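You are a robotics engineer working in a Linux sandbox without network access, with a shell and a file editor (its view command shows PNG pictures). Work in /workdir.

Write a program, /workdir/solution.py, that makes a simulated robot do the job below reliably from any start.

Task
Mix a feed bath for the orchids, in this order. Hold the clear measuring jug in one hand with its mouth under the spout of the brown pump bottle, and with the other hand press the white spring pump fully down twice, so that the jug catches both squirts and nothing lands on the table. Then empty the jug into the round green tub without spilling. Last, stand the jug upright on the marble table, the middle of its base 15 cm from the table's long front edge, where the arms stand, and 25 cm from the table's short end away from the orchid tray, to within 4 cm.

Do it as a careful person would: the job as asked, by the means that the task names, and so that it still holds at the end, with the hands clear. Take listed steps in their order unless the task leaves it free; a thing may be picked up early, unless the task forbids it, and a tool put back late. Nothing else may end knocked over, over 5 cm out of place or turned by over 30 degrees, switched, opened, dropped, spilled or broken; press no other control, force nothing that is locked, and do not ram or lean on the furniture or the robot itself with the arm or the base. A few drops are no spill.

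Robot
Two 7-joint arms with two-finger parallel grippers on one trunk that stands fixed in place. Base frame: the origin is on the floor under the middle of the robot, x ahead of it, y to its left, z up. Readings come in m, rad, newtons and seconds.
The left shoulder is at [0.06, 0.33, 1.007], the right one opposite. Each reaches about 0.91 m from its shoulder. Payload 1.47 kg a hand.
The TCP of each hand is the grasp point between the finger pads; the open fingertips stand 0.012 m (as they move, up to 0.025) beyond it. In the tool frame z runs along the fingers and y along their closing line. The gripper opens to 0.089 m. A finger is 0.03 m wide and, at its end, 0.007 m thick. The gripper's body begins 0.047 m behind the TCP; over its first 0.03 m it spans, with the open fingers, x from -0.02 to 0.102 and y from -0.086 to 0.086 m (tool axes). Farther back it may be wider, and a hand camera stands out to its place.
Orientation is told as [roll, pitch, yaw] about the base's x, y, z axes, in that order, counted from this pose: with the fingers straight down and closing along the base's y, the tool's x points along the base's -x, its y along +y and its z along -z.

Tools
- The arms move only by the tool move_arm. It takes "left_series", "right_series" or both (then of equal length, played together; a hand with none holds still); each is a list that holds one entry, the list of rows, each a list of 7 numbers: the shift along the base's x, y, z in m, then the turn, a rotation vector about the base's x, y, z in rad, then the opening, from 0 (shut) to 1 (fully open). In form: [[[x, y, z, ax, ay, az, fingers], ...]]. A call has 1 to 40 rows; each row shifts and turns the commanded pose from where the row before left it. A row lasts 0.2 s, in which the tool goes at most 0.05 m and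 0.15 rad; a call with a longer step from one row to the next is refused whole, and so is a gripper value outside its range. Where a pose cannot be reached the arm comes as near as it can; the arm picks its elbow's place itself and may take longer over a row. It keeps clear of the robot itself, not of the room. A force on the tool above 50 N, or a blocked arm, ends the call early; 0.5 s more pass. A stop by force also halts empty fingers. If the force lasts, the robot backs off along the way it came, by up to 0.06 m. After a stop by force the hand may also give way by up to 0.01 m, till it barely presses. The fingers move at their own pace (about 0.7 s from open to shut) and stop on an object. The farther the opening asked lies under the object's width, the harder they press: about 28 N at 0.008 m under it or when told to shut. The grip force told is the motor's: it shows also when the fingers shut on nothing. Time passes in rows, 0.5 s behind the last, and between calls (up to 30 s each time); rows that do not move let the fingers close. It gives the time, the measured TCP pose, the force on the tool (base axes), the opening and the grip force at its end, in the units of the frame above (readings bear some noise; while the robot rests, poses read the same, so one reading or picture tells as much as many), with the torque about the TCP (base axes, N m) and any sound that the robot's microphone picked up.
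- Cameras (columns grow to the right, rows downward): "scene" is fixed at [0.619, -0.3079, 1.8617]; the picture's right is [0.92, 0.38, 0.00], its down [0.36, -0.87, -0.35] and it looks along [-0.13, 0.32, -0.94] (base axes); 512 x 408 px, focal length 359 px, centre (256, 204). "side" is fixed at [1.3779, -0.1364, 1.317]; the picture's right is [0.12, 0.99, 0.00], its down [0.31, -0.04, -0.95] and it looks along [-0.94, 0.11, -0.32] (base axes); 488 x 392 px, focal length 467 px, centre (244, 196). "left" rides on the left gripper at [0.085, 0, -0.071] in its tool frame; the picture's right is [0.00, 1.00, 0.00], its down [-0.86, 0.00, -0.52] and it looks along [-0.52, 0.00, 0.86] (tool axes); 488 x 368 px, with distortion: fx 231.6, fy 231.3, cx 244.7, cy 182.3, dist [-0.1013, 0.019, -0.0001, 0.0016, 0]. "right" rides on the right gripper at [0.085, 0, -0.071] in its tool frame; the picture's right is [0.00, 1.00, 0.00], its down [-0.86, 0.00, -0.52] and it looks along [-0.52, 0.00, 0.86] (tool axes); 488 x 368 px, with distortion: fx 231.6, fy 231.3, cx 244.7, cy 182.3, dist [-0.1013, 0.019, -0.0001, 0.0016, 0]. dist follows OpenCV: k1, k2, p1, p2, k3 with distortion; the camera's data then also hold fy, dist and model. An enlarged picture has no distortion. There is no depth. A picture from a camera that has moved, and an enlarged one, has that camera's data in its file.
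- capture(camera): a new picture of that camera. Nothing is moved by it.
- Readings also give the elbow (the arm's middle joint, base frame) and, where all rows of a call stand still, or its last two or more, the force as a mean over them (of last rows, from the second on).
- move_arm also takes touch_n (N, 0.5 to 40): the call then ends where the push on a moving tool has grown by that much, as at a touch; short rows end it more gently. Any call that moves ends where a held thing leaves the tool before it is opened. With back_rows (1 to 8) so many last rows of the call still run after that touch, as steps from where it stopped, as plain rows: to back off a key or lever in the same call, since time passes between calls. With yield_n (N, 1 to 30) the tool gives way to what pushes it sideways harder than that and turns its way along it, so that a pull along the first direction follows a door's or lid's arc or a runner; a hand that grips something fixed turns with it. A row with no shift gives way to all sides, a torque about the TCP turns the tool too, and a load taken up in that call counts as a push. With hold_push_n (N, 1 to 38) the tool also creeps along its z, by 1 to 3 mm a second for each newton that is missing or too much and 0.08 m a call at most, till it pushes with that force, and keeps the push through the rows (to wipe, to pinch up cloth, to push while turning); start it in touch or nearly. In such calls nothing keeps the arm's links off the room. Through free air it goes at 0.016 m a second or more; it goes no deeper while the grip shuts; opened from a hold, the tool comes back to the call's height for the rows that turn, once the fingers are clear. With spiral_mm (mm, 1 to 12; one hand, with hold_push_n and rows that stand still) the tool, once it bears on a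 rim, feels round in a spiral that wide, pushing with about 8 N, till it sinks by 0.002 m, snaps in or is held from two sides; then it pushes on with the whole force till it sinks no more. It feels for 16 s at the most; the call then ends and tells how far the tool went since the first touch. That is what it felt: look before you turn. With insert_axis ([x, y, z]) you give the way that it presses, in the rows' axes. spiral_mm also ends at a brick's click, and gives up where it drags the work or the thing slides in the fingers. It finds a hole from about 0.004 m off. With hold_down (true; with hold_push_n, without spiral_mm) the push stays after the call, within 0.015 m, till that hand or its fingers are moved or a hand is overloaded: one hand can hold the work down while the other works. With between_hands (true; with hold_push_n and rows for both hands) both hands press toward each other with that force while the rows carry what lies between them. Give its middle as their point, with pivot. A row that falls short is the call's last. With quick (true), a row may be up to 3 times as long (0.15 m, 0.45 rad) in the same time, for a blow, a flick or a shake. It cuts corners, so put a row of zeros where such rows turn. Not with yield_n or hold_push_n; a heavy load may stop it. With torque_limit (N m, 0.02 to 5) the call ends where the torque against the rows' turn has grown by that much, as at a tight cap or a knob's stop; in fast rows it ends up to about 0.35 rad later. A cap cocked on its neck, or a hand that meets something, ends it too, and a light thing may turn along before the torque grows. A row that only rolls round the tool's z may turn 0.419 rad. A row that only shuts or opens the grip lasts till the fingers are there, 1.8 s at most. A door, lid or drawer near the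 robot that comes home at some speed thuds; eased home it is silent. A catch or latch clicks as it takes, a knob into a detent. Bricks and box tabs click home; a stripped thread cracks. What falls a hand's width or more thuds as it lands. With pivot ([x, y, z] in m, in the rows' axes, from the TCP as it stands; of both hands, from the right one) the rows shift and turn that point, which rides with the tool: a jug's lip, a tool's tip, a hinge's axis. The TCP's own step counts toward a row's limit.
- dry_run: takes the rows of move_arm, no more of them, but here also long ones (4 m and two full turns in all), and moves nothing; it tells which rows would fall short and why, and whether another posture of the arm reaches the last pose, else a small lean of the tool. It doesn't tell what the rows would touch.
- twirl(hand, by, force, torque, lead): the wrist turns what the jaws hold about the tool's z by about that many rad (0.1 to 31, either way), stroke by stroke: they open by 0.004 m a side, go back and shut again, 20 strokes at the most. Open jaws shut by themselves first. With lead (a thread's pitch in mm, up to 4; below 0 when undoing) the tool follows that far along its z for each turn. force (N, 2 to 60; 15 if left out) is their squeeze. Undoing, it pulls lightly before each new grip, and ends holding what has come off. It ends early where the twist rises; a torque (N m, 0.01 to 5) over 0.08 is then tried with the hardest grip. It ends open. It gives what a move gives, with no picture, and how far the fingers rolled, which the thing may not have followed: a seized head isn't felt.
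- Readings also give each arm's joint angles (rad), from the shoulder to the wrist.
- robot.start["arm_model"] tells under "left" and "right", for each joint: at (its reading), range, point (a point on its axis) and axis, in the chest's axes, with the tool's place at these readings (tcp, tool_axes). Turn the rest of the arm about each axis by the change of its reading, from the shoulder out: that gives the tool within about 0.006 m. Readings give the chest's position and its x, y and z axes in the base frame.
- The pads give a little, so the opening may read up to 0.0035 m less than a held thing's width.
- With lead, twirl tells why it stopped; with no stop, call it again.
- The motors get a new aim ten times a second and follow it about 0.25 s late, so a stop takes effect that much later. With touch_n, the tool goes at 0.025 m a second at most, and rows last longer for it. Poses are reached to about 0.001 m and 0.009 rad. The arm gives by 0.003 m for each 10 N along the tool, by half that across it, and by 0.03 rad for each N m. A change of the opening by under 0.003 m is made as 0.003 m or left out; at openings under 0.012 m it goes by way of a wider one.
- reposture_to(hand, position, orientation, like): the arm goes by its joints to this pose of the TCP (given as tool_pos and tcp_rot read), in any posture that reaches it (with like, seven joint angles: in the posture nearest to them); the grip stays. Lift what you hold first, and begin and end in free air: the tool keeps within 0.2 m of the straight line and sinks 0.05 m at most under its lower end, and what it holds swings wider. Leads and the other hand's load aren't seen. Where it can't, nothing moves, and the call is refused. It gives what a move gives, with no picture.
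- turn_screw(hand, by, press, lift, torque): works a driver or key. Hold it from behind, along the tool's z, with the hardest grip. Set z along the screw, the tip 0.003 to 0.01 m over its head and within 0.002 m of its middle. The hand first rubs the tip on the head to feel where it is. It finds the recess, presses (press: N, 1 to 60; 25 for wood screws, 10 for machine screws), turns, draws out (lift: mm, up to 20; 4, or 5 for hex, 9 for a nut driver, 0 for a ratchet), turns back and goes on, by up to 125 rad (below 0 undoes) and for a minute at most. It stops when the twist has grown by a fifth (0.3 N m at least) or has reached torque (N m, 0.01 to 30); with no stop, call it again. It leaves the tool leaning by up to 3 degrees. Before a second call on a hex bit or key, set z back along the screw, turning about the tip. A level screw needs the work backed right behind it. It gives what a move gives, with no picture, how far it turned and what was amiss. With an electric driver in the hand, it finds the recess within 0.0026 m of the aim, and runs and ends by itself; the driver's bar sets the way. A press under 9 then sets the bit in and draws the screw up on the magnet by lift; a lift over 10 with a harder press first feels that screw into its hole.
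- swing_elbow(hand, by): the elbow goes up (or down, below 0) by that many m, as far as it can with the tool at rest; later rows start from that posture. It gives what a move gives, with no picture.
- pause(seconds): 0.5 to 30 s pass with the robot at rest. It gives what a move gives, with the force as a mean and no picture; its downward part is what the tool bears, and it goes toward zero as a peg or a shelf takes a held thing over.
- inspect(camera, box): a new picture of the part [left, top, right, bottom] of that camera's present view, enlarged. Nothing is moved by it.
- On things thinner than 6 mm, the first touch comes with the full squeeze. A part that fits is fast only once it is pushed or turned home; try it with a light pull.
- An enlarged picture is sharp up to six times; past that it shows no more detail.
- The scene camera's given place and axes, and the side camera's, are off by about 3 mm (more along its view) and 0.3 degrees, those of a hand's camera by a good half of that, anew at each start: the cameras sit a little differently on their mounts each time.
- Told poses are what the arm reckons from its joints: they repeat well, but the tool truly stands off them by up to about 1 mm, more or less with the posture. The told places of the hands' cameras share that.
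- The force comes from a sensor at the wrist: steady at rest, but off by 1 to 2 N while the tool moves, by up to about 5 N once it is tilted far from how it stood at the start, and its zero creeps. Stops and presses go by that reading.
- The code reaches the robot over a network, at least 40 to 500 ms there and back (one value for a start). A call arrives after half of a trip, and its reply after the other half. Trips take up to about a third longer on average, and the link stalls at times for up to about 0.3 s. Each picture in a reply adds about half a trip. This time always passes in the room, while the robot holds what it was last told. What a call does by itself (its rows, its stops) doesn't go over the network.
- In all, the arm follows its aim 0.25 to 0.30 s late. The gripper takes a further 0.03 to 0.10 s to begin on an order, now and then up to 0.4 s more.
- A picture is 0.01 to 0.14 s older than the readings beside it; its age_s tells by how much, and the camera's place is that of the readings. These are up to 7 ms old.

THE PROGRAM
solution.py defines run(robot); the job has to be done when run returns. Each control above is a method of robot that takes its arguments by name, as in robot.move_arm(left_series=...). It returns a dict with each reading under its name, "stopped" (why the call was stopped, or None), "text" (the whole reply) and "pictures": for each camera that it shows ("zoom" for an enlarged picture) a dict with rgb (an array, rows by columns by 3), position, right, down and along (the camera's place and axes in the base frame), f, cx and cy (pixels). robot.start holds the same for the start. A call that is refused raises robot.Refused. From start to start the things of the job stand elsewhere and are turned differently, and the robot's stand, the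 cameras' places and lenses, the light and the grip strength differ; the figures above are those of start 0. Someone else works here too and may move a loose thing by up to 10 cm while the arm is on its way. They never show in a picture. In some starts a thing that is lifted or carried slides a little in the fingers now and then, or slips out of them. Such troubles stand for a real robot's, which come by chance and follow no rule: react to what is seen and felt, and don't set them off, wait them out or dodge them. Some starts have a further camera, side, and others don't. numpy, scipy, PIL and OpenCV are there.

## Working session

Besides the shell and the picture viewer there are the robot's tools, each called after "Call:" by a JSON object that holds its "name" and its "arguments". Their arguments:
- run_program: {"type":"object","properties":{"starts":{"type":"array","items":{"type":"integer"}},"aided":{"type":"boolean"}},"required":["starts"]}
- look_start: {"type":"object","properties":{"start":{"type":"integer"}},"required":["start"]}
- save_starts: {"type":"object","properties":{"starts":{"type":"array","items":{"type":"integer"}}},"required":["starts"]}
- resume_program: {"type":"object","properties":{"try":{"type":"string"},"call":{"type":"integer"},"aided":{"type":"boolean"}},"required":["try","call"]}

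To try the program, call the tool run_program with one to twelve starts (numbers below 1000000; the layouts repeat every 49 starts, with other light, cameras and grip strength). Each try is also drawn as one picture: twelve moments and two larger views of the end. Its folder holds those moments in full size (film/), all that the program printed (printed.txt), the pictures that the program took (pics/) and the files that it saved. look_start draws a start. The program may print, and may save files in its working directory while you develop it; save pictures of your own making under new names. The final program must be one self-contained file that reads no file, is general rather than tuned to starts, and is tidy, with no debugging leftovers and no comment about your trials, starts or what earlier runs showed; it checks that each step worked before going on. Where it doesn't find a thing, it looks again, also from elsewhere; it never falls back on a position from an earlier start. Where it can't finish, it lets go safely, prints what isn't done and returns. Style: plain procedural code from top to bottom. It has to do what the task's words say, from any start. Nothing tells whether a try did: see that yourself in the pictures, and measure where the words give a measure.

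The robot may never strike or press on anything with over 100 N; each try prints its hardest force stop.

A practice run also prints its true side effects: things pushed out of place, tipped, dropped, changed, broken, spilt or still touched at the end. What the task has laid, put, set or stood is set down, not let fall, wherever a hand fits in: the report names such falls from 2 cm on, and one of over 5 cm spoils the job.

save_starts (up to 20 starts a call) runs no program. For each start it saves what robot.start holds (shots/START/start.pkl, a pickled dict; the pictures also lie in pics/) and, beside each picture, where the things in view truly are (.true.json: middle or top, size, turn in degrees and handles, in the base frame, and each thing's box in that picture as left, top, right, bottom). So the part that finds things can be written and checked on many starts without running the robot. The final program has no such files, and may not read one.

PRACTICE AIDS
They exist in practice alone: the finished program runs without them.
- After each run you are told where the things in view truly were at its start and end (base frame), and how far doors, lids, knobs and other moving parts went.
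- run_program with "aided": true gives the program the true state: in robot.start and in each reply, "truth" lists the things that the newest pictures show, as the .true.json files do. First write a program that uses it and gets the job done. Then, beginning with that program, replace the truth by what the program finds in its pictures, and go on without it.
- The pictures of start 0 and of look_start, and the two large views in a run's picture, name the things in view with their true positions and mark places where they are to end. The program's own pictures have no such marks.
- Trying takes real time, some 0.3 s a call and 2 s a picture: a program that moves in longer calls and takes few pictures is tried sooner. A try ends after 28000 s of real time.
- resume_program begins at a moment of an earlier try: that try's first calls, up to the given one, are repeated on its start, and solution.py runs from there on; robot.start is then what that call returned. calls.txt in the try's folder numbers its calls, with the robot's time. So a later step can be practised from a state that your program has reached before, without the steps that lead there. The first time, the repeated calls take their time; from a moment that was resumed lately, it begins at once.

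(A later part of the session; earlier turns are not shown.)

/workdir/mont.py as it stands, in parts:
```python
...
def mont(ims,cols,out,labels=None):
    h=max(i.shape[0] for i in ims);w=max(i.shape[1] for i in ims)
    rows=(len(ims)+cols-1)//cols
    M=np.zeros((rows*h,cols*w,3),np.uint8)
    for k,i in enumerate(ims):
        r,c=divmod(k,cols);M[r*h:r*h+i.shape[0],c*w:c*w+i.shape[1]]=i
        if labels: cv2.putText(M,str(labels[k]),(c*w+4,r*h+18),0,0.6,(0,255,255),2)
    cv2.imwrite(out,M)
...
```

```bash
cd /workdir; cat kin.py mot.py e3.py tv.py mr.py tr.py
```

```text
import numpy as np
from scipy.spatial.transform import Rotation as Rot
DOWN=np.diag([-1.,1.,-1.]); UP=np.array([0,0,1.])
def rot(v): return Rot.from_rotvec(np.asarray(v,float)).as_matrix()
def rvec(R): return Rot.from_matrix(R).as_rotvec()
def heading(a): return np.array([np.cos(a),np.sin(a),0.])
def toolR(az,pitch):
    """fingers point along azimuth az, pitch below horizontal, camera on top"""
    f=heading(az); z=f*np.cos(pitch)-UP*np.sin(pitch); x=f*np.sin(pitch)+UP*np.cos(pitch)
    return np.column_stack([x,np.cross(z,x),z])
def rpy(R): return Rot.from_matrix(R@DOWN.T).as_euler('xyz')
def pose(r,h): return np.array(r[h+'_tool_pos']),Rot.from_euler('xyz',r[h+'_tcp_rot']).as_matrix()@DOWN
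def axrot(a,t):
    K=np.array([[0,-a[2],a[1]],[a[2],0,-a[0]],[-a[1],a[0],0]]); return np.eye(3)+np.sin(t)*K+(1-np.cos(t))*K@K
def fk(m,q,chest=np.array([0,0,1.007])):
    R=np.eye(3);t=chest.copy();P=[];A=[]
    for i in range(7):
        a=np.array(m['axis'][i]);a=a/np.linalg.norm(a);p=np.array(m['point'][i])
        P.append(R@p+t);A.append(R@a)
        Q=axrot(a,q[i]-m['at'][i]); t=t+R@(p-Q@p); R=R@Q
    return R@np.array(m['tcp'])+t,R@np.array(m['tool_axes']).T,np.array(P),np.array(A)
def ik(m,p,R,q0,it=80):
    q=np.array(q0,float);lo,hi=np.array(m['range']).T
    for _ in range(it):
        x,Q,P,A=fk(m,q);e=np.r_[p-x,0.3*rvec(R@Q.T)]
        if np.linalg.norm(e)<2e-4:break
        J=np.vstack([np.cross(A,x-P).T,0.3*A.T])
        d=J.T@np.linalg.solve(J@J.T+1e-3*np.eye(6),e); d*=min(1,0.3/abs(d).max())
        q=np.clip(q+d,lo+.05,hi-.05)
    return q,np.linalg.norm(e)
np.set_printoptions(precision=4,suppress=True,linewidth=170)
class S: pass
def act(name,**kw):
    r=getattr(S.robot,name)(**kw)
    if 'left_tool_pos' in r: S.r=r
    if 'truth' in r: S.truth={t['name']:t for t in r['truth']}|{k:v for k,v in S.truth.items() if k not in [t['name'] for t in r['truth']]}
    return r
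def rows_to(p,R,path,step=0.04,turn=0.12,ease=True):
    rows=[]
    for p1,R1 in path:
        d=p1-p;w=rvec(R1@R.T);L=max(np.linalg.norm(d)/step,np.linalg.norm(w)/turn)
        n=max(1,int(np.ceil(L*(1.5 if ease else 1))))
        s=np.linspace(0,1,n+1); s=s*s*(3-2*s) if ease else s
        rows+=[np.r_[d*k,w*k] for k in np.diff(s)]
        p,R=p1,R1
    return rows
def move(h,path,g=None,step=0.04,turn=0.12,ease=True,**kw):
    if g is not None:S.g[h]=g
    rows=[[*map(float,x),float(S.g[h])] for x in rows_to(*pose(S.r,h),path,step,turn,ease)]
    for i in range(0,len(rows),40):
        r=act('move_arm',**{h+'_series':[rows[i:i+40]]},**kw)
        if r['stopped']: print('STOP',r['stopped']);break
    p,R=pose(r,h)
    print(f"t={r['time']} {h} p={p} err={np.linalg.norm(p-path[-1][0]):.4f},{np.linalg.norm(rvec(R@path[-1][1].T)):.3f} q={r[h+'_joint angles']} F={r[h+'_ft_force']} T={r[h+'_torque']} w={r[h+'_width']} gf={r[h+'_grasp_force']}",extra(r))
    return r
def extra(r):
    return [l for l in r['text'].split('\n') if not l.startswith(('left_','right_','chest','time','left joints','right joints'))]
def grip(h,g):
    S.g[h]=g;r=act('move_arm',**{h+'_series':[[[0,0,0,0,0,0,g]]*3]})
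    print('grip',h,r[h+'_width'],r[h+'_grasp_force'],r[h+'_ft_force'],r[h+'_torque'],extra(r));return r
def repost(h,p,R,like=None):
    kw={} if like is None else {'like':[float(x) for x in like]}
    r=act('reposture_to',hand=h,position=list(map(float,p)),orientation=list(map(float,rpy(R))),**kw)
    print('repost',r['time'],h,pose(r,h)[0],r[h+'_joint angles'],extra(r));return r
def natural(h,p,R):
    m=S.robot.start['arm_model'][h];sg=-1 if h=='left' else 1
    a=np.arctan2(p[1]-m['point'][0][1],p[0]-0.06)
    q,e=ik(m,p,R,[sg*a,0.2,0,1.4,0,1.2,0]);return q
def zoom(cam,X,rad):
    p=S.cams.get(cam) if cam in('scene','side') else None
    if p is None:
        t,R=pose(S.r,cam);p=dict(position=t+R@[.085,0,-.071],right=R@[0,1,0],down=R@[-.856,0,-.518],along=R@[-.518,0,.856],**{k:S.cams[cam][k] for k in('f','cx','cy')})
    d=np.array(X)-p['position'];z=d@p['along'];c=np.array([p['cx']+p['f']*(d@p['right'])/z,p['cy']+p['f']*(d@p['down'])/z]);h=p['f']*rad/z
    H,W=S.cams[cam]['rgb'].shape[:2]
    try: return act('inspect',camera=cam,box=[int(max(0,c[0]-h)),int(max(0,c[1]-h)),int(min(W,c[0]+h)),int(min(H,c[1]+h))])['pictures']['zoom']
    except S.robot.Refused as e: print('zoom refused',e)
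def init(robot):
    S.robot=robot;S.r=robot.start;S.g={'left':1,'right':1};S.cams=robot.start['pictures'];S.truth={t['name']:t for t in robot.start.get('truth',[])}
def jug():
    t=S.truth['measuring jug'];a=np.radians(t['yaw']);c=np.array(t['centre'])-0.015*heading(a);c[2]=0.78;return c,a
def tj(): print('   JUG',{k:v for k,v in S.truth['measuring jug'].items() if k!='name'})
def jugR(a,tilt=0): return rot([0,0,a])@rot([0,-tilt,0])
GR=rot([0,np.radians(3),0])@toolR(np.pi/2,np.radians(30)); GP=np.array([0.0965,0,0.088])-0.011*GR[:,2]
def tool(c,J): return c+J@GP,J@GR
def tp(): print('   PUMP',S.truth['feed pump']['now'])
def run(robot):
    init(robot)
    c,a=jug()
    G,R=tool(c,jugR(a))
    head=np.array(S.truth['feed pump']['handles'][0]);tub=np.array(S.truth['soaking tub']['centre'])
    m=S.truth['marble table front strip']['top'];goal=np.array([m[0]+0.015,m[1]-0.4,0.78])
    Rp=toolR(np.radians(35),np.radians(62));P=head-Rp@[-0.014,0,0.024]
    repost('right',P+[-0.1,-0.15,0.15],Rp,natural('right',P,Rp))
    p=G-0.12*R[:,2]
    repost('left',p+[0,0,0.1],R,natural('left',p+[0,0,0.1],R))
    move('left',[(p,R)],g=0.31)
    act('capture',camera='left');tj()
    c,a=jug();G,R=tool(c,jugR(a))
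    move('left',[(G-0.05*R[:,2],R)])
    move('left',[(G,R)],step=0.015)
    act('capture',camera='left');tj()
    grip('left',0)
    act('capture',camera='left');tj()
    move('left',[(G+[0,0,0.015],R)],step=0.008)
    act('pause',seconds=1);print(S.r['left_mean force'],S.r['left_torque'])
    act('capture',camera='left');tj()
    c2=np.array([head[0]-0.113,head[1],0.792]);a2=np.radians(-130)
    move('left',[tool(c2,jugR(a2))],step=0.02)
    act('pause',seconds=1);print(S.r['left_mean force'],S.r['left_torque'])
    move('right',[(P+[0,0,0.08],Rp)],g=0)
    act('capture',camera='right');act('capture',camera='left');tj()
    move('right',[(P+[0,0,0.012],Rp)])
    act('capture',camera='right')
    for k in range(2):
        move('right',[(P+[0,0,-0.005],Rp)],ease=False,step=0.002,touch_n=2)
        act('capture',camera='right');tp()
        if k==0:
            for i in range(7):
                r=act('move_arm',right_series=[[[0,0,-0.003,0,0,0,0]]],touch_n=25)
                print(r['right_tool_pos'],r['right_ft_force'],r['stopped'],extra(r));act('capture',camera='left');tp()
                if r['right_ft_force'][2]>30 or r['stopped']:break
        else:
            move('right',[(P+[0,0,-0.03],Rp)],ease=False,step=0.003,touch_n=28)
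            act('capture',camera='left');tp()
        move('right',[(P+[0,0,0.012],Rp)],step=0.01)
        act('pause',seconds=1.5);print(S.r['left_mean force'],S.r['left_torque'])
        act('capture',camera='left');tp()
    move('right',[(P+[0,0,0.1],Rp),(P+[-0.25,-0.4,0.2],Rp)])
    ap=np.radians(-110);d=-heading(ap);LIP=np.array([-0.071,0,0.145])
    def pour(th,s,h):
        J=jugR(ap,np.radians(th));lip=np.array([tub[0],tub[1],h])+s*d
        return tool(lip-J@LIP,J)
    move('left',[tool(c2+[-0.04,0,0.005],jugR(a2)),pour(0,-0.115,0.945)],step=0.03)
    act('pause',seconds=1);print(S.r['left_mean force'],S.r['left_torque'])
    act('capture',camera='left');act('capture',camera='scene')
    for th,s,h in((20,-0.09,0.955),(45,-0.045,0.955),(60,-0.035,0.94),(70,-0.03,0.93),(80,-0.03,0.92),(90,-0.025,0.91),(100,-0.02,0.905),(112,-0.02,0.905)):
        move('left',[pour(th,s,h)],turn=0.05)
        act('capture',camera='left');tj()
    zoom('side',tub+[0,0,0.1],0.25);zoom('scene',tub+[0,0,0.1],0.25)
    act('pause',seconds=2);print(S.r['left_mean force'],S.r['left_torque'])
    move('left',[pour(*x) for x in((90,-0.025,0.91),(70,-0.03,0.93),(45,-0.045,0.955),(20,-0.09,0.955),(0,-0.115,0.945))],ease=False,turn=0.08)
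    act('pause',seconds=1);print(S.r['left_mean force'],S.r['left_torque'])
    act('capture',camera='left');tj()
    ag=np.radians(-160)
    move('left',[tool(c2+[-0.04,0,0.008],jugR(a2)),tool(goal+[0,0,0.02],jugR(ag))],step=0.03)
    move('left',[tool(goal+[0,0,-0.005],jugR(ag))],step=0.002,ease=False,touch_n=3)
    grip('left',0.31)
    G,R=pose(S.r,'left')
    move('left',[(G-0.1*R[:,2],R),(G-0.1*R[:,2]+[0,0,0.15],R)])
    act('capture',camera='left');tj()
import glob,json,sys,time,os,pickle
exec(''.join(open(f).read() for f in sorted(glob.glob('src/[123]*.py'))))
from dev import loadpic
from mont import mont
np.set_printoptions(precision=4,suppress=True,linewidth=170)
def overlay(view,items,s=2):
    im=cv2.resize(view['rgb'][:,:,::-1],None,fx=s,fy=s,interpolation=cv2.INTER_CUBIC)
    for shape,pose in items:
        pts,_=outline(shape,placed(inverse(pose),view['position']))
        u,v=project(view,placed(pose,pts))
        for a,b in zip(u,v):
            if abs(a)<2000 and abs(b)<2000: cv2.circle(im,(int(((a+.5)*s-.5)*16),int(((b+.5)*s-.5)*16)),14,(0,0,255),-1,cv2.LINE_AA,4)
    return im
def truth_poses(T):
    o={}
    if 'measuring jug' in T:
        t=T['measuring jug'];a=rad(t['yaw']);c=np.array(t['centre'])-0.015*heading(a);o['jug']=standing(c[0],c[1],a)
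    if 'soaking tub' in T: o['tub']=standing(*T['soaking tub']['centre'][:2])
    if 'feed pump' in T: o['bottle']=standing(*T['feed pump']['handles'][0][:2],np.pi)
    if 'marble table front strip' in T:
        m=T['marble table front strip']['top'];o['corner']=standing(m[0]-0.135,m[1]-0.65)
    return o
def shot(s,cams):
    T={}
    for f in glob.glob(f'shots/{s}/pics/*.true.json'):
        for t in json.load(open(f))['things']: T[t['name']]=t
    return [loadpic(f'shots/{s}/pics/000_{c}.png') for c in cams if os.path.exists(f'shots/{s}/pics/000_{c}.png')],truth_poses(T)
def surv(d,cams):
    return [loadpic(sorted(glob.glob(f'{d}/pics/*{c}.png'))[-1]) for c in cams],truth_poses(json.load(open(d+'/truth.json')))
import glob,cv2,sys,os
from mont import mont
d=sys.argv[1];pat=sys.argv[2] if len(sys.argv)>2 else ''
f=[x for x in sorted(glob.glob(d+'/pics/*.png')) if not os.path.basename(x).startswith('000') and any(p in os.path.basename(x) for p in pat.split(','))]
if len(sys.argv)>3: f=eval('f['+sys.argv[3]+']')
mont([cv2.imread(x) for x in f],4,'v/z.png',[os.path.basename(x)[:-4] for x in f])
import json,glob,pickle,sys,os
ss=sorted(int(s) for s in os.listdir('shots'))
for s in ss:
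    T={}
    for f in glob.glob(f'shots/{s}/pics/*.true.json'):
        for t in json.load(open(f))['things']: T[t['name']]=t
    d=pickle.load(open(f'shots/{s}/start.pkl','rb'))
    j=T.get('measuring jug',{});p=T.get('feed pump',{});u=T.get('soaking tub',{});m=T.get('marble table front strip',{})
    print(s,'J',j.get('centre'),j.get('size'),j.get('yaw'),j.get('handles'),'P',p.get('centre'),p.get('handles'),p.get('shut_open'),'T',u.get('centre'),u.get('size'),'M',m.get('top'),m.get('size'),m.get('yaw'),[k for k in T if k not in('measuring jug','feed pump','soaking tub','marble table front strip')], len(d['pictures']), d['chest position'])
```

```bash
cd /workdir; python tr.py | cut -c1-260 | head -50; cat t2.py dev.py mont.py; python -c "
import pickle
d=pickle.load(open('shots/0/start.pkl','rb'))
for h in ('left','right'):
    print(h)
    for k,v in d['arm_model'][h].items(): print(' ',k,v)
print([k for k in d])
"
```

```text
0 J [0.714, -0.021, 0.852] [0.173, 0.12, 0.145] 179.0 [[0.634, -0.02, 0.86]] P [0.715, -0.15, 0.974] [[0.73, -0.15, 0.985]] [0.0, 0.013] T [0.628, 0.274, 0.831] [0.204, 0.199, 0.103] M [0.615, 0.04, 0.78] [1.24, 0.25] -90.0 [] 4 [0.0, -0.0001, 1.0069]
1 J [0.54, -0.037, 0.852] [0.173, 0.12, 0.145] -74.0 [[0.562, -0.114, 0.86]] P [0.665, -0.1, 0.974] [[0.68, -0.1, 0.985]] [0.0, 0.013] T [0.576, 0.241, 0.831] [0.204, 0.199, 0.103] M [0.565, 0.09, 0.78] [1.24, 0.25] -90.0 [] 4 [0.0, 0.0001, 1.007]
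2 J [0.448, -0.183, 0.852] [0.173, 0.12, 0.145] 116.0 [[0.412, -0.111, 0.86]] P [0.615, -0.05, 0.974] [[0.63, -0.05, 0.985]] [0.0, 0.013] T [0.503, 0.297, 0.831] [0.204, 0.199, 0.103] M [0.515, 0.14, 0.78] [1.24, 0.25] -90.0 [] 4 [-0.0001, 0.0001, 1.0071]
3 J [0.682, -0.261, 0.852] [0.173, 0.12, 0.145] -22.0 [[0.756, -0.29, 0.86]] P [0.665, -0.1, 0.974] [[0.68, -0.1, 0.985]] [0.0, 0.013] T [0.59, 0.28, 0.831] [0.204, 0.199, 0.103] M [0.565, 0.09, 0.78] [1.24, 0.25] -90.0 [] 4 [-0.0001, -0.0001, 1.007]
4 J [0.515, -0.241, 0.852] [0.173, 0.12, 0.145] -120.0 [[0.475, -0.311, 0.86]] P [0.665, -0.05, 0.974] [[0.68, -0.05, 0.985]] [0.0, 0.013] T [0.584, 0.225, 0.831] [0.204, 0.199, 0.103] M [0.565, 0.14, 0.78] [1.24, 0.25] -90.0 [] 4 [-0.0001, 0.0001, 1.007]
5 J [0.536, -0.27, 0.852] [0.173, 0.12, 0.145] -46.0 [[0.592, -0.327, 0.86]] P [0.615, -0.05, 0.974] [[0.63, -0.05, 0.985]] [0.0, 0.013] T [0.548, 0.393, 0.831] [0.204, 0.199, 0.103] M [0.515, 0.14, 0.78] [1.24, 0.25] -90.0 ['orchid feed bottle'] 4 [-0.0001, 0
6 J [0.463, -0.153, 0.852] [0.173, 0.12, 0.145] -43.0 [[0.521, -0.208, 0.86]] P [0.615, -0.05, 0.974] [[0.63, -0.05, 0.985]] [0.0, 0.013] T [0.505, 0.418, 0.831] [0.204, 0.199, 0.103] M [0.515, 0.14, 0.78] [1.24, 0.25] -90.0 [] 4 [0.0001, -0.0001, 1.007]
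7 J [0.569, -0.258, 0.852] [0.173, 0.12, 0.145] -38.0 [[0.632, -0.308, 0.86]] P [0.665, -0.1, 0.974] [[0.68, -0.1, 0.985]] [0.0, 0.013] T [0.582, 0.128, 0.831] [0.204, 0.199, 0.103] M [0.565, 0.09, 0.78] [1.24, 0.25] -90.0 [] 4 [-0.0, -0.0001, 1.0069]
8 J [0.495, -0.231, 0.852] [0.173, 0.12, 0.145] 176.0 [[0.415, -0.225, 0.86]] P [0.665, -0.15, 0.974] [[0.68, -0.15, 0.985]] [0.0, 0.013] T [0.586, 0.057, 0.831] [0.204, 0.199, 0.103] M [0.565, 0.04, 0.78] [1.24, 0.25] -90.0 [] 4 [0.0001, -0.0001, 1.007]
9 J [0.505, -0.123, 0.852] [0.173, 0.12, 0.145] 40.0 [[0.567, -0.071, 0.86]] P [0.665, -0.05, 0.974] [[0.68, -0.05, 0.985]] [0.0, 0.013] T [0.591, 0.37, 0.831] [0.204, 0.199, 0.103] M [0.565, 0.14, 0.78] [1.24, 0.25] -90.0 [] 4 [0.0001, 0.0, 1.0069]
10 J [0.557, -0.122, 0.852] [0.173, 0.12, 0.145] -92.0 [[0.555, -0.202, 0.86]] P [0.715, -0.1, 0.974] [[0.73, -0.1, 0.985]] [0.0, 0.013] T [0.686, 0.425, 0.831] [0.204, 0.199, 0.103] M [0.615, 0.09, 0.78] [1.24, 0.25] -90.0 [] 4 [-0.0002, -0.0001, 1.0069]
11 J [0.617, 0.067, 0.852] [0.173, 0.12, 0.145] -41.0 [[0.678, 0.015, 0.86]] P [0.665, -0.1, 0.974] [[0.68, -0.1, 0.985]] [0.0, 0.013] T [0.575, 0.414, 0.831] [0.204, 0.199, 0.103] M [0.565, 0.09, 0.78] [1.24, 0.25] -90.0 [] 4 [0.0002, 0.0001, 1.007]
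12 J [0.448, -0.1, 0.852] [0.173, 0.12, 0.145] -95.0 [[0.44, -0.18, 0.86]] P [0.615, -0.15, 0.974] [[0.63, -0.15, 0.985]] [0.0, 0.013] T [0.486, 0.14, 0.831] [0.204, 0.199, 0.103] M [0.515, 0.04, 0.78] [1.24, 0.25] -90.0 [] 4 [-0.0001, -0.0002, 1.007]
13 J [0.557, -0.246, 0.852] [0.173, 0.12, 0.145] 33.0 [[0.625, -0.203, 0.86]] P [0.715, -0.1, 0.974] [[0.73, -0.1, 0.985]] [0.0, 0.013] T [0.562, 0.033, 0.831] [0.204, 0.199, 0.103] M [0.615, 0.09, 0.78] [1.24, 0.25] -90.0 [] 4 [0.0001, 0.0001, 1.0067]
14 J [0.517, 0.083, 0.852] [0.173, 0.12, 0.145] -152.0 [[0.446, 0.046, 0.86]] P [0.665, -0.15, 0.974] [[0.68, -0.15, 0.985]] [0.0, 0.013] T [0.546, 0.339, 0.831] [0.204, 0.199, 0.103] M [0.565, 0.04, 0.78] [1.24, 0.25] -90.0 [] 4 [-0.0001, -0.0001, 1.0071]
15 J [0.53, -0.092, 0.852] [0.173, 0.12, 0.145] 117.0 [[0.494, -0.02, 0.86]] P [0.665, -0.05, 0.974] [[0.68, -0.05, 0.985]] [0.0, 0.013] T [0.534, 0.278, 0.831] [0.204, 0.199, 0.103] M [0.565, 0.14, 0.78] [1.24, 0.25] -90.0 [] 4 [0.0, 0.0001, 1.0069]
16 J [0.517, -0.104, 0.852] [0.173, 0.12, 0.145] 68.0 [[0.547, -0.029, 0.86]] P [0.665, -0.1, 0.974] [[0.68, -0.1, 0.985]] [0.0, 0.013] T [0.594, 0.19, 0.831] [0.204, 0.199, 0.103] M [0.565, 0.09, 0.78] [1.24, 0.25] -90.0 [] 4 [-0.0001, -0.0001, 1.007]
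17 J [0.459, -0.093, 0.852] [0.173, 0.12, 0.145] -73.0 [[0.482, -0.17, 0.86]] P [0.615, -0.1, 0.974] [[0.63, -0.1, 0.985]] [0.0, 0.013] T [0.517, 0.319, 0.831] [0.204, 0.199, 0.103] M [0.515, 0.09, 0.78] [1.24, 0.25] -90.0 [] 4 [0.0, -0.0001, 1.0071]
18 J [0.538, -0.158, 0.852] [0.173, 0.12, 0.145] -83.0 [[0.548, -0.237, 0.86]] P [0.715, -0.15, 0.974] [[0.73, -0.15, 0.985]] [0.0, 0.013] T [0.587, 0.266, 0.831] [0.204, 0.199, 0.103] M [0.615, 0.04, 0.78] [1.24, 0.25] -90.0 [] 4 [0.0001, 0.0001, 1.007]
19 J [0.522, -0.234, 0.852] [0.173, 0.12, 0.145] 125.0 [[0.476, -0.169, 0.86]] P [0.665, -0.1, 0.974] [[0.68, -0.1, 0.985]] [0.0, 0.013] T [0.576, 0.43, 0.831] [0.204, 0.199, 0.103] M [0.565, 0.09, 0.78] [1.24, 0.25] -90.0 [] 4 [-0.0001, 0.0, 1.0071]
20 J [0.526, -0.106, 0.852] [0.173, 0.12, 0.145] 75.0 [[0.546, -0.028, 0.86]] P [0.665, -0.1, 0.974] [[0.68, -0.1, 0.985]] [0.0, 0.013] T [0.546, 0.373, 0.831] [0.204, 0.199, 0.103] M [0.565, 0.09, 0.78] [1.24, 0.25] -90.0 [] 4 [0.0003, 0.0001, 1.0069]
21 J [0.602, -0.26, 0.852] [0.173, 0.12, 0.145] -42.0 [[0.662, -0.313, 0.86]] P [0.715, -0.1, 0.974] [[0.73, -0.1, 0.985]] [0.0, 0.013] T [0.596, 0.299, 0.831] [0.204, 0.199, 0.103] M [0.615, 0.09, 0.78] [1.24, 0.25] -90.0 [] 4 [-0.0001, -0.0, 1.007]
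22 J [0.679, -0.301, 0.852] [0.173, 0.12, 0.145] 7.0 [[0.759, -0.292, 0.86]] P [0.665, -0.15, 0.974] [[0.68, -0.15, 0.985]] [0.0, 0.013] T [0.581, 0.199, 0.831] [0.204, 0.199, 0.103] M [0.565, 0.04, 0.78] [1.24, 0.25] -90.0 [] 4 [-0.0001, -0.0001, 1.0072]
23 J [0.506, -0.174, 0.852] [0.173, 0.12, 0.145] 128.0 [[0.457, -0.11, 0.86]] P [0.665, -0.1, 0.974] [[0.68, -0.1, 0.985]] [0.0, 0.013] T [0.614, 0.116, 0.831] [0.204, 0.199, 0.103] M [0.565, 0.09, 0.78] [1.24, 0.25] -90.0 [] 4 [0.0, 0.0001, 1.007]
24 J [0.634, -0.262, 0.852] [0.173, 0.12, 0.145] 167.0 [[0.555, -0.244, 0.86]] P [0.615, -0.1, 0.974] [[0.63, -0.1, 0.985]] [0.0, 0.013] T [0.496, 0.399, 0.831] [0.204, 0.199, 0.103] M [0.515, 0.09, 0.78] [1.24, 0.25] -90.0 [] 4 [-0.0001, 0.0001, 1.0073]
25 J [0.504, 0.082, 0.852] [0.173, 0.12, 0.145] -86.0 [[0.51, 0.002, 0.86]] P [0.665, -0.05, 0.974] [[0.68, -0.05, 0.985]] [0.0, 0.013] T [0.561, 0.397, 0.831] [0.204, 0.199, 0.103] M [0.565, 0.14, 0.78] [1.24, 0.25] -90.0 [] 4 [0.0001, 0.0001, 1.0071]
26 J [0.493, -0.087, 0.852] [0.173, 0.12, 0.145] 106.0 [[0.471, -0.01, 0.86]] P [0.665, -0.05, 0.974] [[0.68, -0.05, 0.985]] [0.0, 0.013] T [0.569, 0.214, 0.831] [0.204, 0.199, 0.103] M [0.565, 0.14, 0.78] [1.24, 0.25] -90.0 [] 4 [0.0, -0.0001, 1.0071]
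27 J [0.461, -0.256, 0.852] [0.173, 0.12, 0.145] -154.0 [[0.389, -0.291, 0.86]] P [0.615, -0.15, 0.974] [[0.63, -0.15, 0.985]] [0.0, 0.013] T [0.572, 0.055, 0.831] [0.204, 0.199, 0.103] M [0.515, 0.04, 0.78] [1.24, 0.25] -90.0 [] 4 [0.0001, -0.0, 1.0071]
28 J [0.509, -0.121, 0.852] [0.173, 0.12, 0.145] 174.0 [[0.429, -0.112, 0.86]] P [0.665, -0.15, 0.974] [[0.68, -0.15, 0.985]] [0.0, 0.013] T [0.582, 0.247, 0.831] [0.204, 0.199, 0.103] M [0.565, 0.04, 0.78] [1.24, 0.25] -90.0 [] 4 [-0.0, -0.0001, 1.0069]
29 J [0.52, -0.14, 0.852] [0.173, 0.12, 0.145] 18.0 [[0.596, -0.114, 0.86]] P [0.665, -0.1, 0.974] [[0.68, -0.1, 0.985]] [0.0, 0.013] T [0.573, 0.403, 0.831] [0.204, 0.199, 0.103] M [0.565, 0.09, 0.78] [1.24, 0.25] -90.0 [] 4 [0.0001, -0.0001, 1.007]
30 J [0.522, -0.245, 0.852] [0.173, 0.12, 0.145] 17.0 [[0.599, -0.221, 0.86]] P [0.665, -0.1, 0.974] [[0.68, -0.1, 0.985]] [0.0, 0.013] T [0.53, 0.313, 0.831] [0.204, 0.199, 0.103] M [0.565, 0.09, 0.78] [1.24, 0.25] -90.0 [] 4 [0.0, 0.0001, 1.007]
31 J [0.544, -0.307, 0.852] [0.173, 0.12, 0.145] -156.0 [[0.47, -0.34, 0.86]] P [0.665, -0.15, 0.974] [[0.68, -0.15, 0.985]] [0.0, 0.013] T [0.618, 0.383, 0.831] [0.204, 0.199, 0.103] M [0.565, 0.04, 0.78] [1.24, 0.25] -90.0 [] 4 [0.0001, -0.0, 1.007]
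32 J [0.576, 0.061, 0.852] [0.173, 0.12, 0.145] -6.0 [[0.655, 0.052, 0.86]] P [0.715, -0.1, 0.974] [[0.73, -0.1, 0.985]] [0.0, 0.013] T [0.615, 0.42, 0.831] [0.204, 0.199, 0.103] M [0.615, 0.09, 0.78] [1.24, 0.25] -90.0 [] 4 [-0.0001, 0.0, 1.0072]
33 J [0.507, -0.238, 0.852] [0.173, 0.12, 0.145] 124.0 [[0.461, -0.172, 0.86]] P [0.665, -0.05, 0.974] [[0.68, -0.05, 0.985]] [0.0, 0.013] T [0.588, 0.44, 0.831] [0.204, 0.199, 0.103] M [0.565, 0.14, 0.78] [1.24, 0.25] -90.0 [] 4 [-0.0, -0.0001, 1.007]
34 J [0.447, -0.085, 0.852] [0.173, 0.12, 0.145] -73.0 [[0.471, -0.162, 0.86]] P [0.615, -0.1, 0.974] [[0.63, -0.1, 0.985]] [0.0, 0.013] T [0.466, 0.245, 0.831] [0.204, 0.199, 0.103] M [0.515, 0.09, 0.78] [1.24, 0.25] -90.0 [] 4 [0.0, -0.0, 1.007]
35 J [0.553, -0.015, 0.852] [0.173, 0.12, 0.145] -134.0 [[0.497, -0.073, 0.86]] P [0.715, -0.05, 0.974] [[0.73, -0.05, 0.985]] [0.0, 0.013] T [0.626, 0.444, 0.831] [0.204, 0.199, 0.103] M [0.615, 0.14, 0.78] [1.24, 0.25] -90.0 [] 4 [0.0, 0.0, 1.0069]
36 J [0.543, -0.22, 0.852] [0.173, 0.12, 0.145] -161.0 [[0.467, -0.246, 0.86]] P [0.615, -0.05, 0.974] [[0.63, -0.05, 0.985]] [0.0, 0.013] T [0.543, 0.197, 0.831] [0.204, 0.199, 0.103] M [0.515, 0.14, 0.78] [1.24, 0.25] -90.0 ['orchid feed bottle'] 4 [0.0, -0.
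37 J [0.555, -0.066, 0.852] [0.173, 0.12, 0.145] 152.0 [[0.484, -0.029, 0.86]] P [0.715, -0.05, 0.974] [[0.73, -0.05, 0.985]] [0.0, 0.013] T [0.616, 0.265, 0.831] [0.204, 0.199, 0.103] M [0.615, 0.14, 0.78] [1.24, 0.25] -90.0 [] 4 [-0.0001, -0.0002, 1.0073]
38 J [0.542, -0.192, 0.852] [0.173, 0.12, 0.145] 80.0 [[0.556, -0.113, 0.86]] P [0.665, -0.05, 0.974] [[0.68, -0.05, 0.985]] [0.0, 0.013] T [0.601, 0.494, 0.831] [0.204, 0.199, 0.103] M [0.565, 0.14, 0.78] [1.24, 0.25] -90.0 [] 4 [0.0001, 0.0, 1.007]
39 J [0.571, 0.021, 0.852] [0.173, 0.12, 0.145] -179.0 [[0.491, 0.019, 0.86]] P [0.715, -0.1, 0.974] [[0.73, -0.1, 0.985]] [0.0, 0.013] T [0.611, 0.303, 0.831] [0.204, 0.199, 0.103] M [0.615, 0.09, 0.78] [1.24, 0.25] -90.0 [] 4 [-0.0, -0.0, 1.0074]
40 J [0.572, -0.208, 0.852] [0.173, 0.12, 0.145] -155.0 [[0.499, -0.242, 0.86]] P [0.715, -0.05, 0.974] [[0.73, -0.05, 0.985]] [0.0, 0.013] T [0.633, 0.3, 0.831] [0.204, 0.199, 0.103] M [0.615, 0.14, 0.78] [1.24, 0.25] -90.0 [] 4 [0.0001, 0.0001, 1.0069]
41 J [0.558, -0.363, 0.852] [0.173, 0.12, 0.145] -81.0 [[0.57, -0.442, 0.86]] P [0.615, -0.15, 0.974] [[0.63, -0.15, 0.985]] [0.0, 0.013] T [0.511, 0.152, 0.831] [0.204, 0.199, 0.103] M [0.515, 0.04, 0.78] [1.24, 0.25] -90.0 [] 4 [0.0002, -0.0001, 1.007]
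42 J [0.625, -0.231, 0.852] [0.173, 0.12, 0.145] -170.0 [[0.545, -0.244, 0.86]] P [0.715, -0.05, 0.974] [[0.73, -0.05, 0.985]] [0.0, 0.013] T [0.619, 0.298, 0.831] [0.204, 0.199, 0.103] M [0.615, 0.14, 0.78] [1.24, 0.25] -90.0 [] 4 [-0.0001, 0.0, 1.007]
43 J [0.581, -0.192, 0.852] [0.173, 0.12, 0.145] 13.0 [[0.659, -0.173, 0.86]] P [0.715, -0.05, 0.974] [[0.73, -0.05, 0.985]] [0.0, 0.013] T [0.595, 0.491, 0.831] [0.204, 0.199, 0.103] M [0.615, 0.14, 0.78] [1.24, 0.25] -90.0 [] 4 [0.0002, 0.0002, 1.0071]
44 J [0.581, -0.347, 0.852] [0.173, 0.12, 0.145] -83.0 [[0.59, -0.426, 0.86]] P [0.665, -0.1, 0.974] [[0.68, -0.1, 0.985]] [0.0, 0.013] T [0.537, 0.182, 0.831] [0.204, 0.199, 0.103] M [0.565, 0.09, 0.78] [1.24, 0.25] -90.0 [] 4 [-0.0001, 0.0, 1.0069]
45 J [0.545, -0.214, 0.852] [0.173, 0.12, 0.145] -4.0 [[0.625, -0.219, 0.86]] P [0.715, -0.15, 0.974] [[0.73, -0.15, 0.985]] [0.0, 0.013] T [0.611, 0.126, 0.831] [0.204, 0.199, 0.103] M [0.615, 0.04, 0.78] [1.24, 0.25] -90.0 [] 4 [-0.0, 0.0001, 1.007]
46 J [0.511, -0.124, 0.852] [0.173, 0.12, 0.145] 151.0 [[0.441, -0.085, 0.86]] P [0.665, -0.1, 0.974] [[0.68, -0.1, 0.985]] [0.0, 0.013] T [0.551, 0.341, 0.831] [0.204, 0.199, 0.103] M [0.565, 0.09, 0.78] [1.24, 0.25] -90.0 [] 4 [0.0001, 0.0002, 1.0069]
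47 J [0.557, -0.205, 0.852] [0.173, 0.12, 0.145] -159.0 [[0.482, -0.234, 0.86]] P [0.665, -0.05, 0.974] [[0.68, -0.05, 0.985]] [0.0, 0.013] T [0.597, 0.457, 0.831] [0.204, 0.199, 0.103] M [0.565, 0.14, 0.78] [1.24, 0.25] -90.0 [] 4 [0.0, 0.0, 1.0071]
48 J [0.473, -0.27, 0.852] [0.173, 0.12, 0.145] -20.0 [[0.548, -0.298, 0.86]] P [0.615, -0.1, 0.974] [[0.63, -0.1, 0.985]] [0.0, 0.013] T [0.522, 0.122, 0.831] [0.204, 0.199, 0.103] M [0.515, 0.09, 0.78] [1.24, 0.25] -90.0 [] 4 [0.0001, -0.0001, 1.0069]
49 J [0.714, -0.021, 0.852] [0.173, 0.12, 0.145] 179.0 [[0.634, -0.02, 0.86]] P [0.715, -0.15, 0.974] [[0.73, -0.15, 0.985]] [0.0, 0.013] T [0.628, 0.274, 0.831] [0.204, 0.199, 0.103] M [0.615, 0.04, 0.78] [1.24, 0.25] -90.0 [] 4 [-0.0001, -0.0002, 1.0072]
exec(open('tv.py').read())
offs=[]
for d in sorted(glob.glob('runs/009_*')):
    V,T=surv(d,('left','right','scene'));line=d[9:]
    t=time.time();p,m=find_table(V[:2]);e=spot_of(p)-spot_of(T['corner'])
    line+=f' table {e[0]*1e3:5.1f} {e[1]*1e3:5.1f} {np.degrees(wrapped(e[2])):6.1f} m={m:.2f} {time.time()-t:.1f}s'
    p,m=find_standing('bottle',V[:2],(0.38,-0.55),(0.86,0.62));e=spot_of(p)-spot_of(T['bottle'])
    line+=f' | bottle {e[0]*1e3:5.1f} {e[1]*1e3:5.1f} {np.degrees(wrapped(e[2])):6.1f} m={m:.2f}'
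    o=[]
    for v in V:
        best=None;cx,cy=v['cx'],v['cy']
        for du in np.arange(-3,3.1,.5):
            for dv in np.arange(-3,3.1,.5):
                v['cx'],v['cy']=cx+du,cy+dv
                s=sum(support(sh,[v],T[k],T[k][None],0.6)[0].sum() for sh,k in((JUG,'jug'),(TUB,'tub'),(PUMP_BOTTLE,'bottle')))
                if best is None or s>best[0]:best=(s,du,dv)
        o+=best[1:]
    offs.append(o);print(line,np.array(o))
print(np.mean(offs,0),np.std(offs,0))
import json,cv2,numpy as np,pickle,glob,os
def loadpic(path):
    p=json.load(open(path.replace('.png','.json')))
    for k in('position','right','down','along','dist'):
        if k in p:p[k]=np.array(p[k],float)
    p['rgb']=cv2.imread(path)[:,:,::-1].copy();return p
def proj(p,X):
    d=np.asarray(X,float)-p['position'];z=d@p['along'];x=d@p['right']/z;y=d@p['down']/z
    if 'dist' in p:
        k1,k2,p1,p2,k3=p['dist'];r=x*x+y*y;g=1+k1*r+k2*r*r
        x,y=x*g+2*p1*x*y+p2*(r+2*x*x),y*g+p1*(r+2*y*y)+2*p2*x*y
    return np.stack([p['cx']+p['f']*x,p['cy']+p.get('fy',p['f'])*y],-1)
def ray(p,u,v):
    d=p['along']+p['right']*(u-p['cx'])/p['f']+p['down']*(v-p['cy'])/p['f'];return d/np.linalg.norm(d)
def tri(obs):
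    A=np.zeros((3,3));b=np.zeros(3)
    for p,u,v in obs:
        d=ray(p,u,v);M=np.eye(3)-np.outer(d,d);A+=M;b+=M@p['position']
    return np.linalg.solve(A,b)
def draw(p,curves,s=1,col=(0,0,255),im=None):
    if im is None: im=cv2.resize(p['rgb'][:,:,::-1],None,fx=s,fy=s,interpolation=cv2.INTER_CUBIC)
    for c in curves:
        cv2.polylines(im,[np.int32((proj(p,c)*s-0.5)*16)],False,col,1,cv2.LINE_AA,4)
    return im
import sys,numpy as np,cv2
def mont(ims,cols,out,labels=None):
    h=max(i.shape[0] for i in ims);w=max(i.shape[1] for i in ims)
    rows=(len(ims)+cols-1)//cols
    M=np.zeros((rows*h,cols*w,3),np.uint8)
    for k,i in enumerate(ims):
        r,c=divmod(k,cols);M[r*h:r*h+i.shape[0],c*w:c*w+i.shape[1]]=i
        if labels: cv2.putText(M,str(labels[k]),(c*w+4,r*h+18),0,0.6,(0,255,255),2)
    cv2.imwrite(out,M)
if __name__=='__main__':
    cam=sys.argv[1];ss=[int(a) for a in sys.argv[3:]]
    mont([cv2.imread(f'shots/{s}/pics/000_{cam}.png') for s in ss],4,sys.argv[2],ss)
left
  at [0.62186, -0.16162, 0.02217, 1.54863, 0.00367, 1.75266, -2.49704]
  range [[-3.05433, 3.05433], [-2.02458, 2.05949], [-3.05433, 3.05433], [-0.05236, 3.15905], [-3.05433, 3.05433], [-1.65806, 3.10669], [-3.05433, 3.05433]]
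  point [[0.06, 0.33, 0.0], [0.06, 0.33, 0.0], [0.0217, 0.3575, 0.2892], [0.0631, 0.3263, 0.2976], [0.3208, 0.1323, 0.4364], [0.3208, 0.1323, 0.4364], [0.3817, 0.0865, 0.3395]]
  axis [[0.0, 0.0, -1.0], [0.5826, 0.8128, 0.0], [0.1307, -0.0937, -0.987], [0.6002, 0.7998, 0.0036], [-0.786, 0.5907, -0.1826], [0.6008, 0.7994, 0.0], [-0.0015, 0.001, 1.0]]
  slides [False, False, False, False, False, False, False]
  tcp [0.382, 0.0864, 0.1897]
  tool_axes [[-1.0, -0.0001, -0.0014], [-0.0001, 1.0, -0.0011], [0.0015, -0.001, -1.0]]
right
  at [1.24425, -0.59271, -0.46792, 1.7743, -0.26896, 1.89805, -2.38272]
  range [[-3.05433, 3.05433], [-2.02458, 2.05949], [-3.05433, 3.05433], [-0.05236, 3.15905], [-3.05433, 3.05433], [-1.65806, 3.10669], [-3.05433, 3.05433]]
  point [[0.06, -0.33, 0.0], [0.06, -0.33, 0.0], [0.0075, -0.485, 0.243], [0.0424, -0.4558, 0.2692], [0.2746, -0.2639, 0.4498], [0.2746, -0.2639, 0.4498], [0.3296, -0.2117, 0.3527]]
  axis [[0.0, 0.0, 1.0], [-0.9472, 0.3208, 0.0], [-0.1792, -0.5291, 0.8295], [-0.7253, 0.6406, 0.2519], [0.6872, 0.6519, 0.3206], [-0.6883, 0.7254, 0.0003], [-0.0009, -0.0004, -1.0]]
  slides [False, False, False, False, False, False, False]
  tcp [0.3295, -0.2117, 0.2029]
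  tool_axes [[-1.0, -0.0003, 0.0009], [-0.0003, 1.0, -0.0004], [-0.0009, -0.0004, -1.0]]
['stopped', 'text', 'time', 'left_tool_pos', 'left_tcp_rot', 'left_ft_force', 'left_torque', 'left_width', 'left_grasp_force', 'left_joint angles', 'left_elbow', 'right_tool_pos', 'right_tcp_rot', 'right_ft_force', 'right_torque', 'right_width', 'right_grasp_force', 'right_joint angles', 'right_elbow', 'chest position', 'chest axes', 'pictures', 'arm_model']
```

View /workdir/start0/pics/000_scene.png

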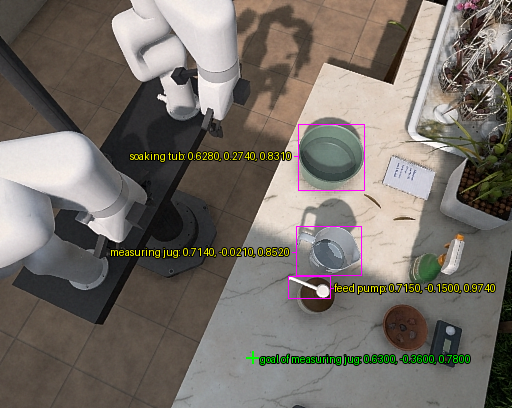

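View /workdir/start0/pics/000_side.png

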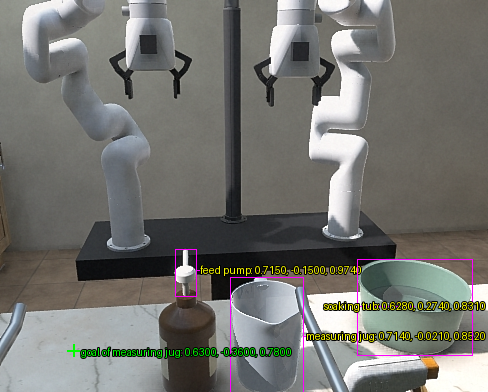

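```bash
cd /workdir; ls runs; grep -E "^(t=|repost|grip)" runs/007_start35/printed.txt | cut -c1-200; cat runs/007_start35/calls.txt | head -5; cat e4.py
```

```text
004_start3
005_start3
005_start6
006_start23
007_start35
008_start35
009_start0
009_start11
009_start12
009_start13
009_start22
009_start27
009_start3
009_start32
009_start41
009_start45
009_start6
009_start9
repost 3.7 right [ 0.3711 -0.2789  1.1741] [0.552, -0.885, -0.227, 2.269, -0.211, 1.307, 0.075] []
repost 7.4 left [0.4162 0.0036 1.0338] [0.901, -0.353, -0.145, 2.78, 0.063, -0.339, -0.103] []
t=8.9 left p=[0.4177 0.0035 0.9338] err=0.0011,0.004 q=[0.974, 0.031, -0.281, 2.824, -0.103, -0.761, 0.045] F=[-0.4, -0.3, -0.2] T=[0.01, -0.04, 0.07] w=0.0304 gf=0.0 []
t=10.8 right p=[ 0.3714 -0.1285  1.1238] err=0.0004,0.004 q=[0.609, -0.689, 0.031, 2.337, -0.134, 1.082, 0.377] F=[-0.5, -0.5, 0.3] T=[0.06, -0.06, 0.03] w=0.0889 gf=0.1 []
t=12.7 left p=[ 0.4604 -0.0391  0.8986] err=0.0006,0.004 q=[0.946, 0.311, -0.255, 2.599, -0.134, -0.813, 0.127] F=[-0.3, -0.2, -0.1] T=[0.0, -0.04, 0.05] w=0.0308 gf=0.0 []
t=14.8 left p=[ 0.4908 -0.0693  0.8746] err=0.0010,0.010 q=[0.939, 0.475, -0.232, 2.433, -0.103, -0.812, 0.141] F=[-1.5, -0.1, -0.2] T=[0.0, -0.1, 0.13] w=0.0308 gf=0.0 []
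grip left 0.0101 27.2 [1.4, 1.4, 0.6] [0.34, -0.43, 0.03] []
t=19.1 left p=[ 0.4903 -0.0692  0.893 ] err=0.0015,0.026 q=[0.901, 0.41, -0.216, 2.443, -0.166, -0.764, 0.183] F=[0.0, -0.1, -4.2] T=[-0.23, 0.28, 0.0] w=0.0101 gf=27.8 []
1 3.7 s reposture_to
2 7.4 s reposture_to
3 8.9 s move_arm
4 10.8 s move_arm
5 11.0 s capture
def run(robot):
    import json,io,contextlib
    init(robot)
    with contextlib.redirect_stdout(io.StringIO()):
        for h,y,az in(('left',0.22,-0.1),('right',-0.27,0.05)):
            R=toolR(az,np.radians(52));p=np.array([0.40,y,1.21]);repost(h,p,R,natural(h,p,R))
    for c in('left','right','scene'): act('capture',camera=c)
    json.dump(S.truth,open('truth.json','w'))
```

```bash
cd /workdir; python - <<'E'
import cv2,glob
from mont import mont
ims=[];lab=[]
for s in (3,13,22,41):
    for c in ('left','right'):
        ims.append(cv2.imread(sorted(glob.glob(f'runs/009_start{s}/pics/*{c}.png'))[-1]));lab.append(f'{s} {c}')
mont(ims,4,'v/z.png',lab)
E
```

```text
(no output)
```

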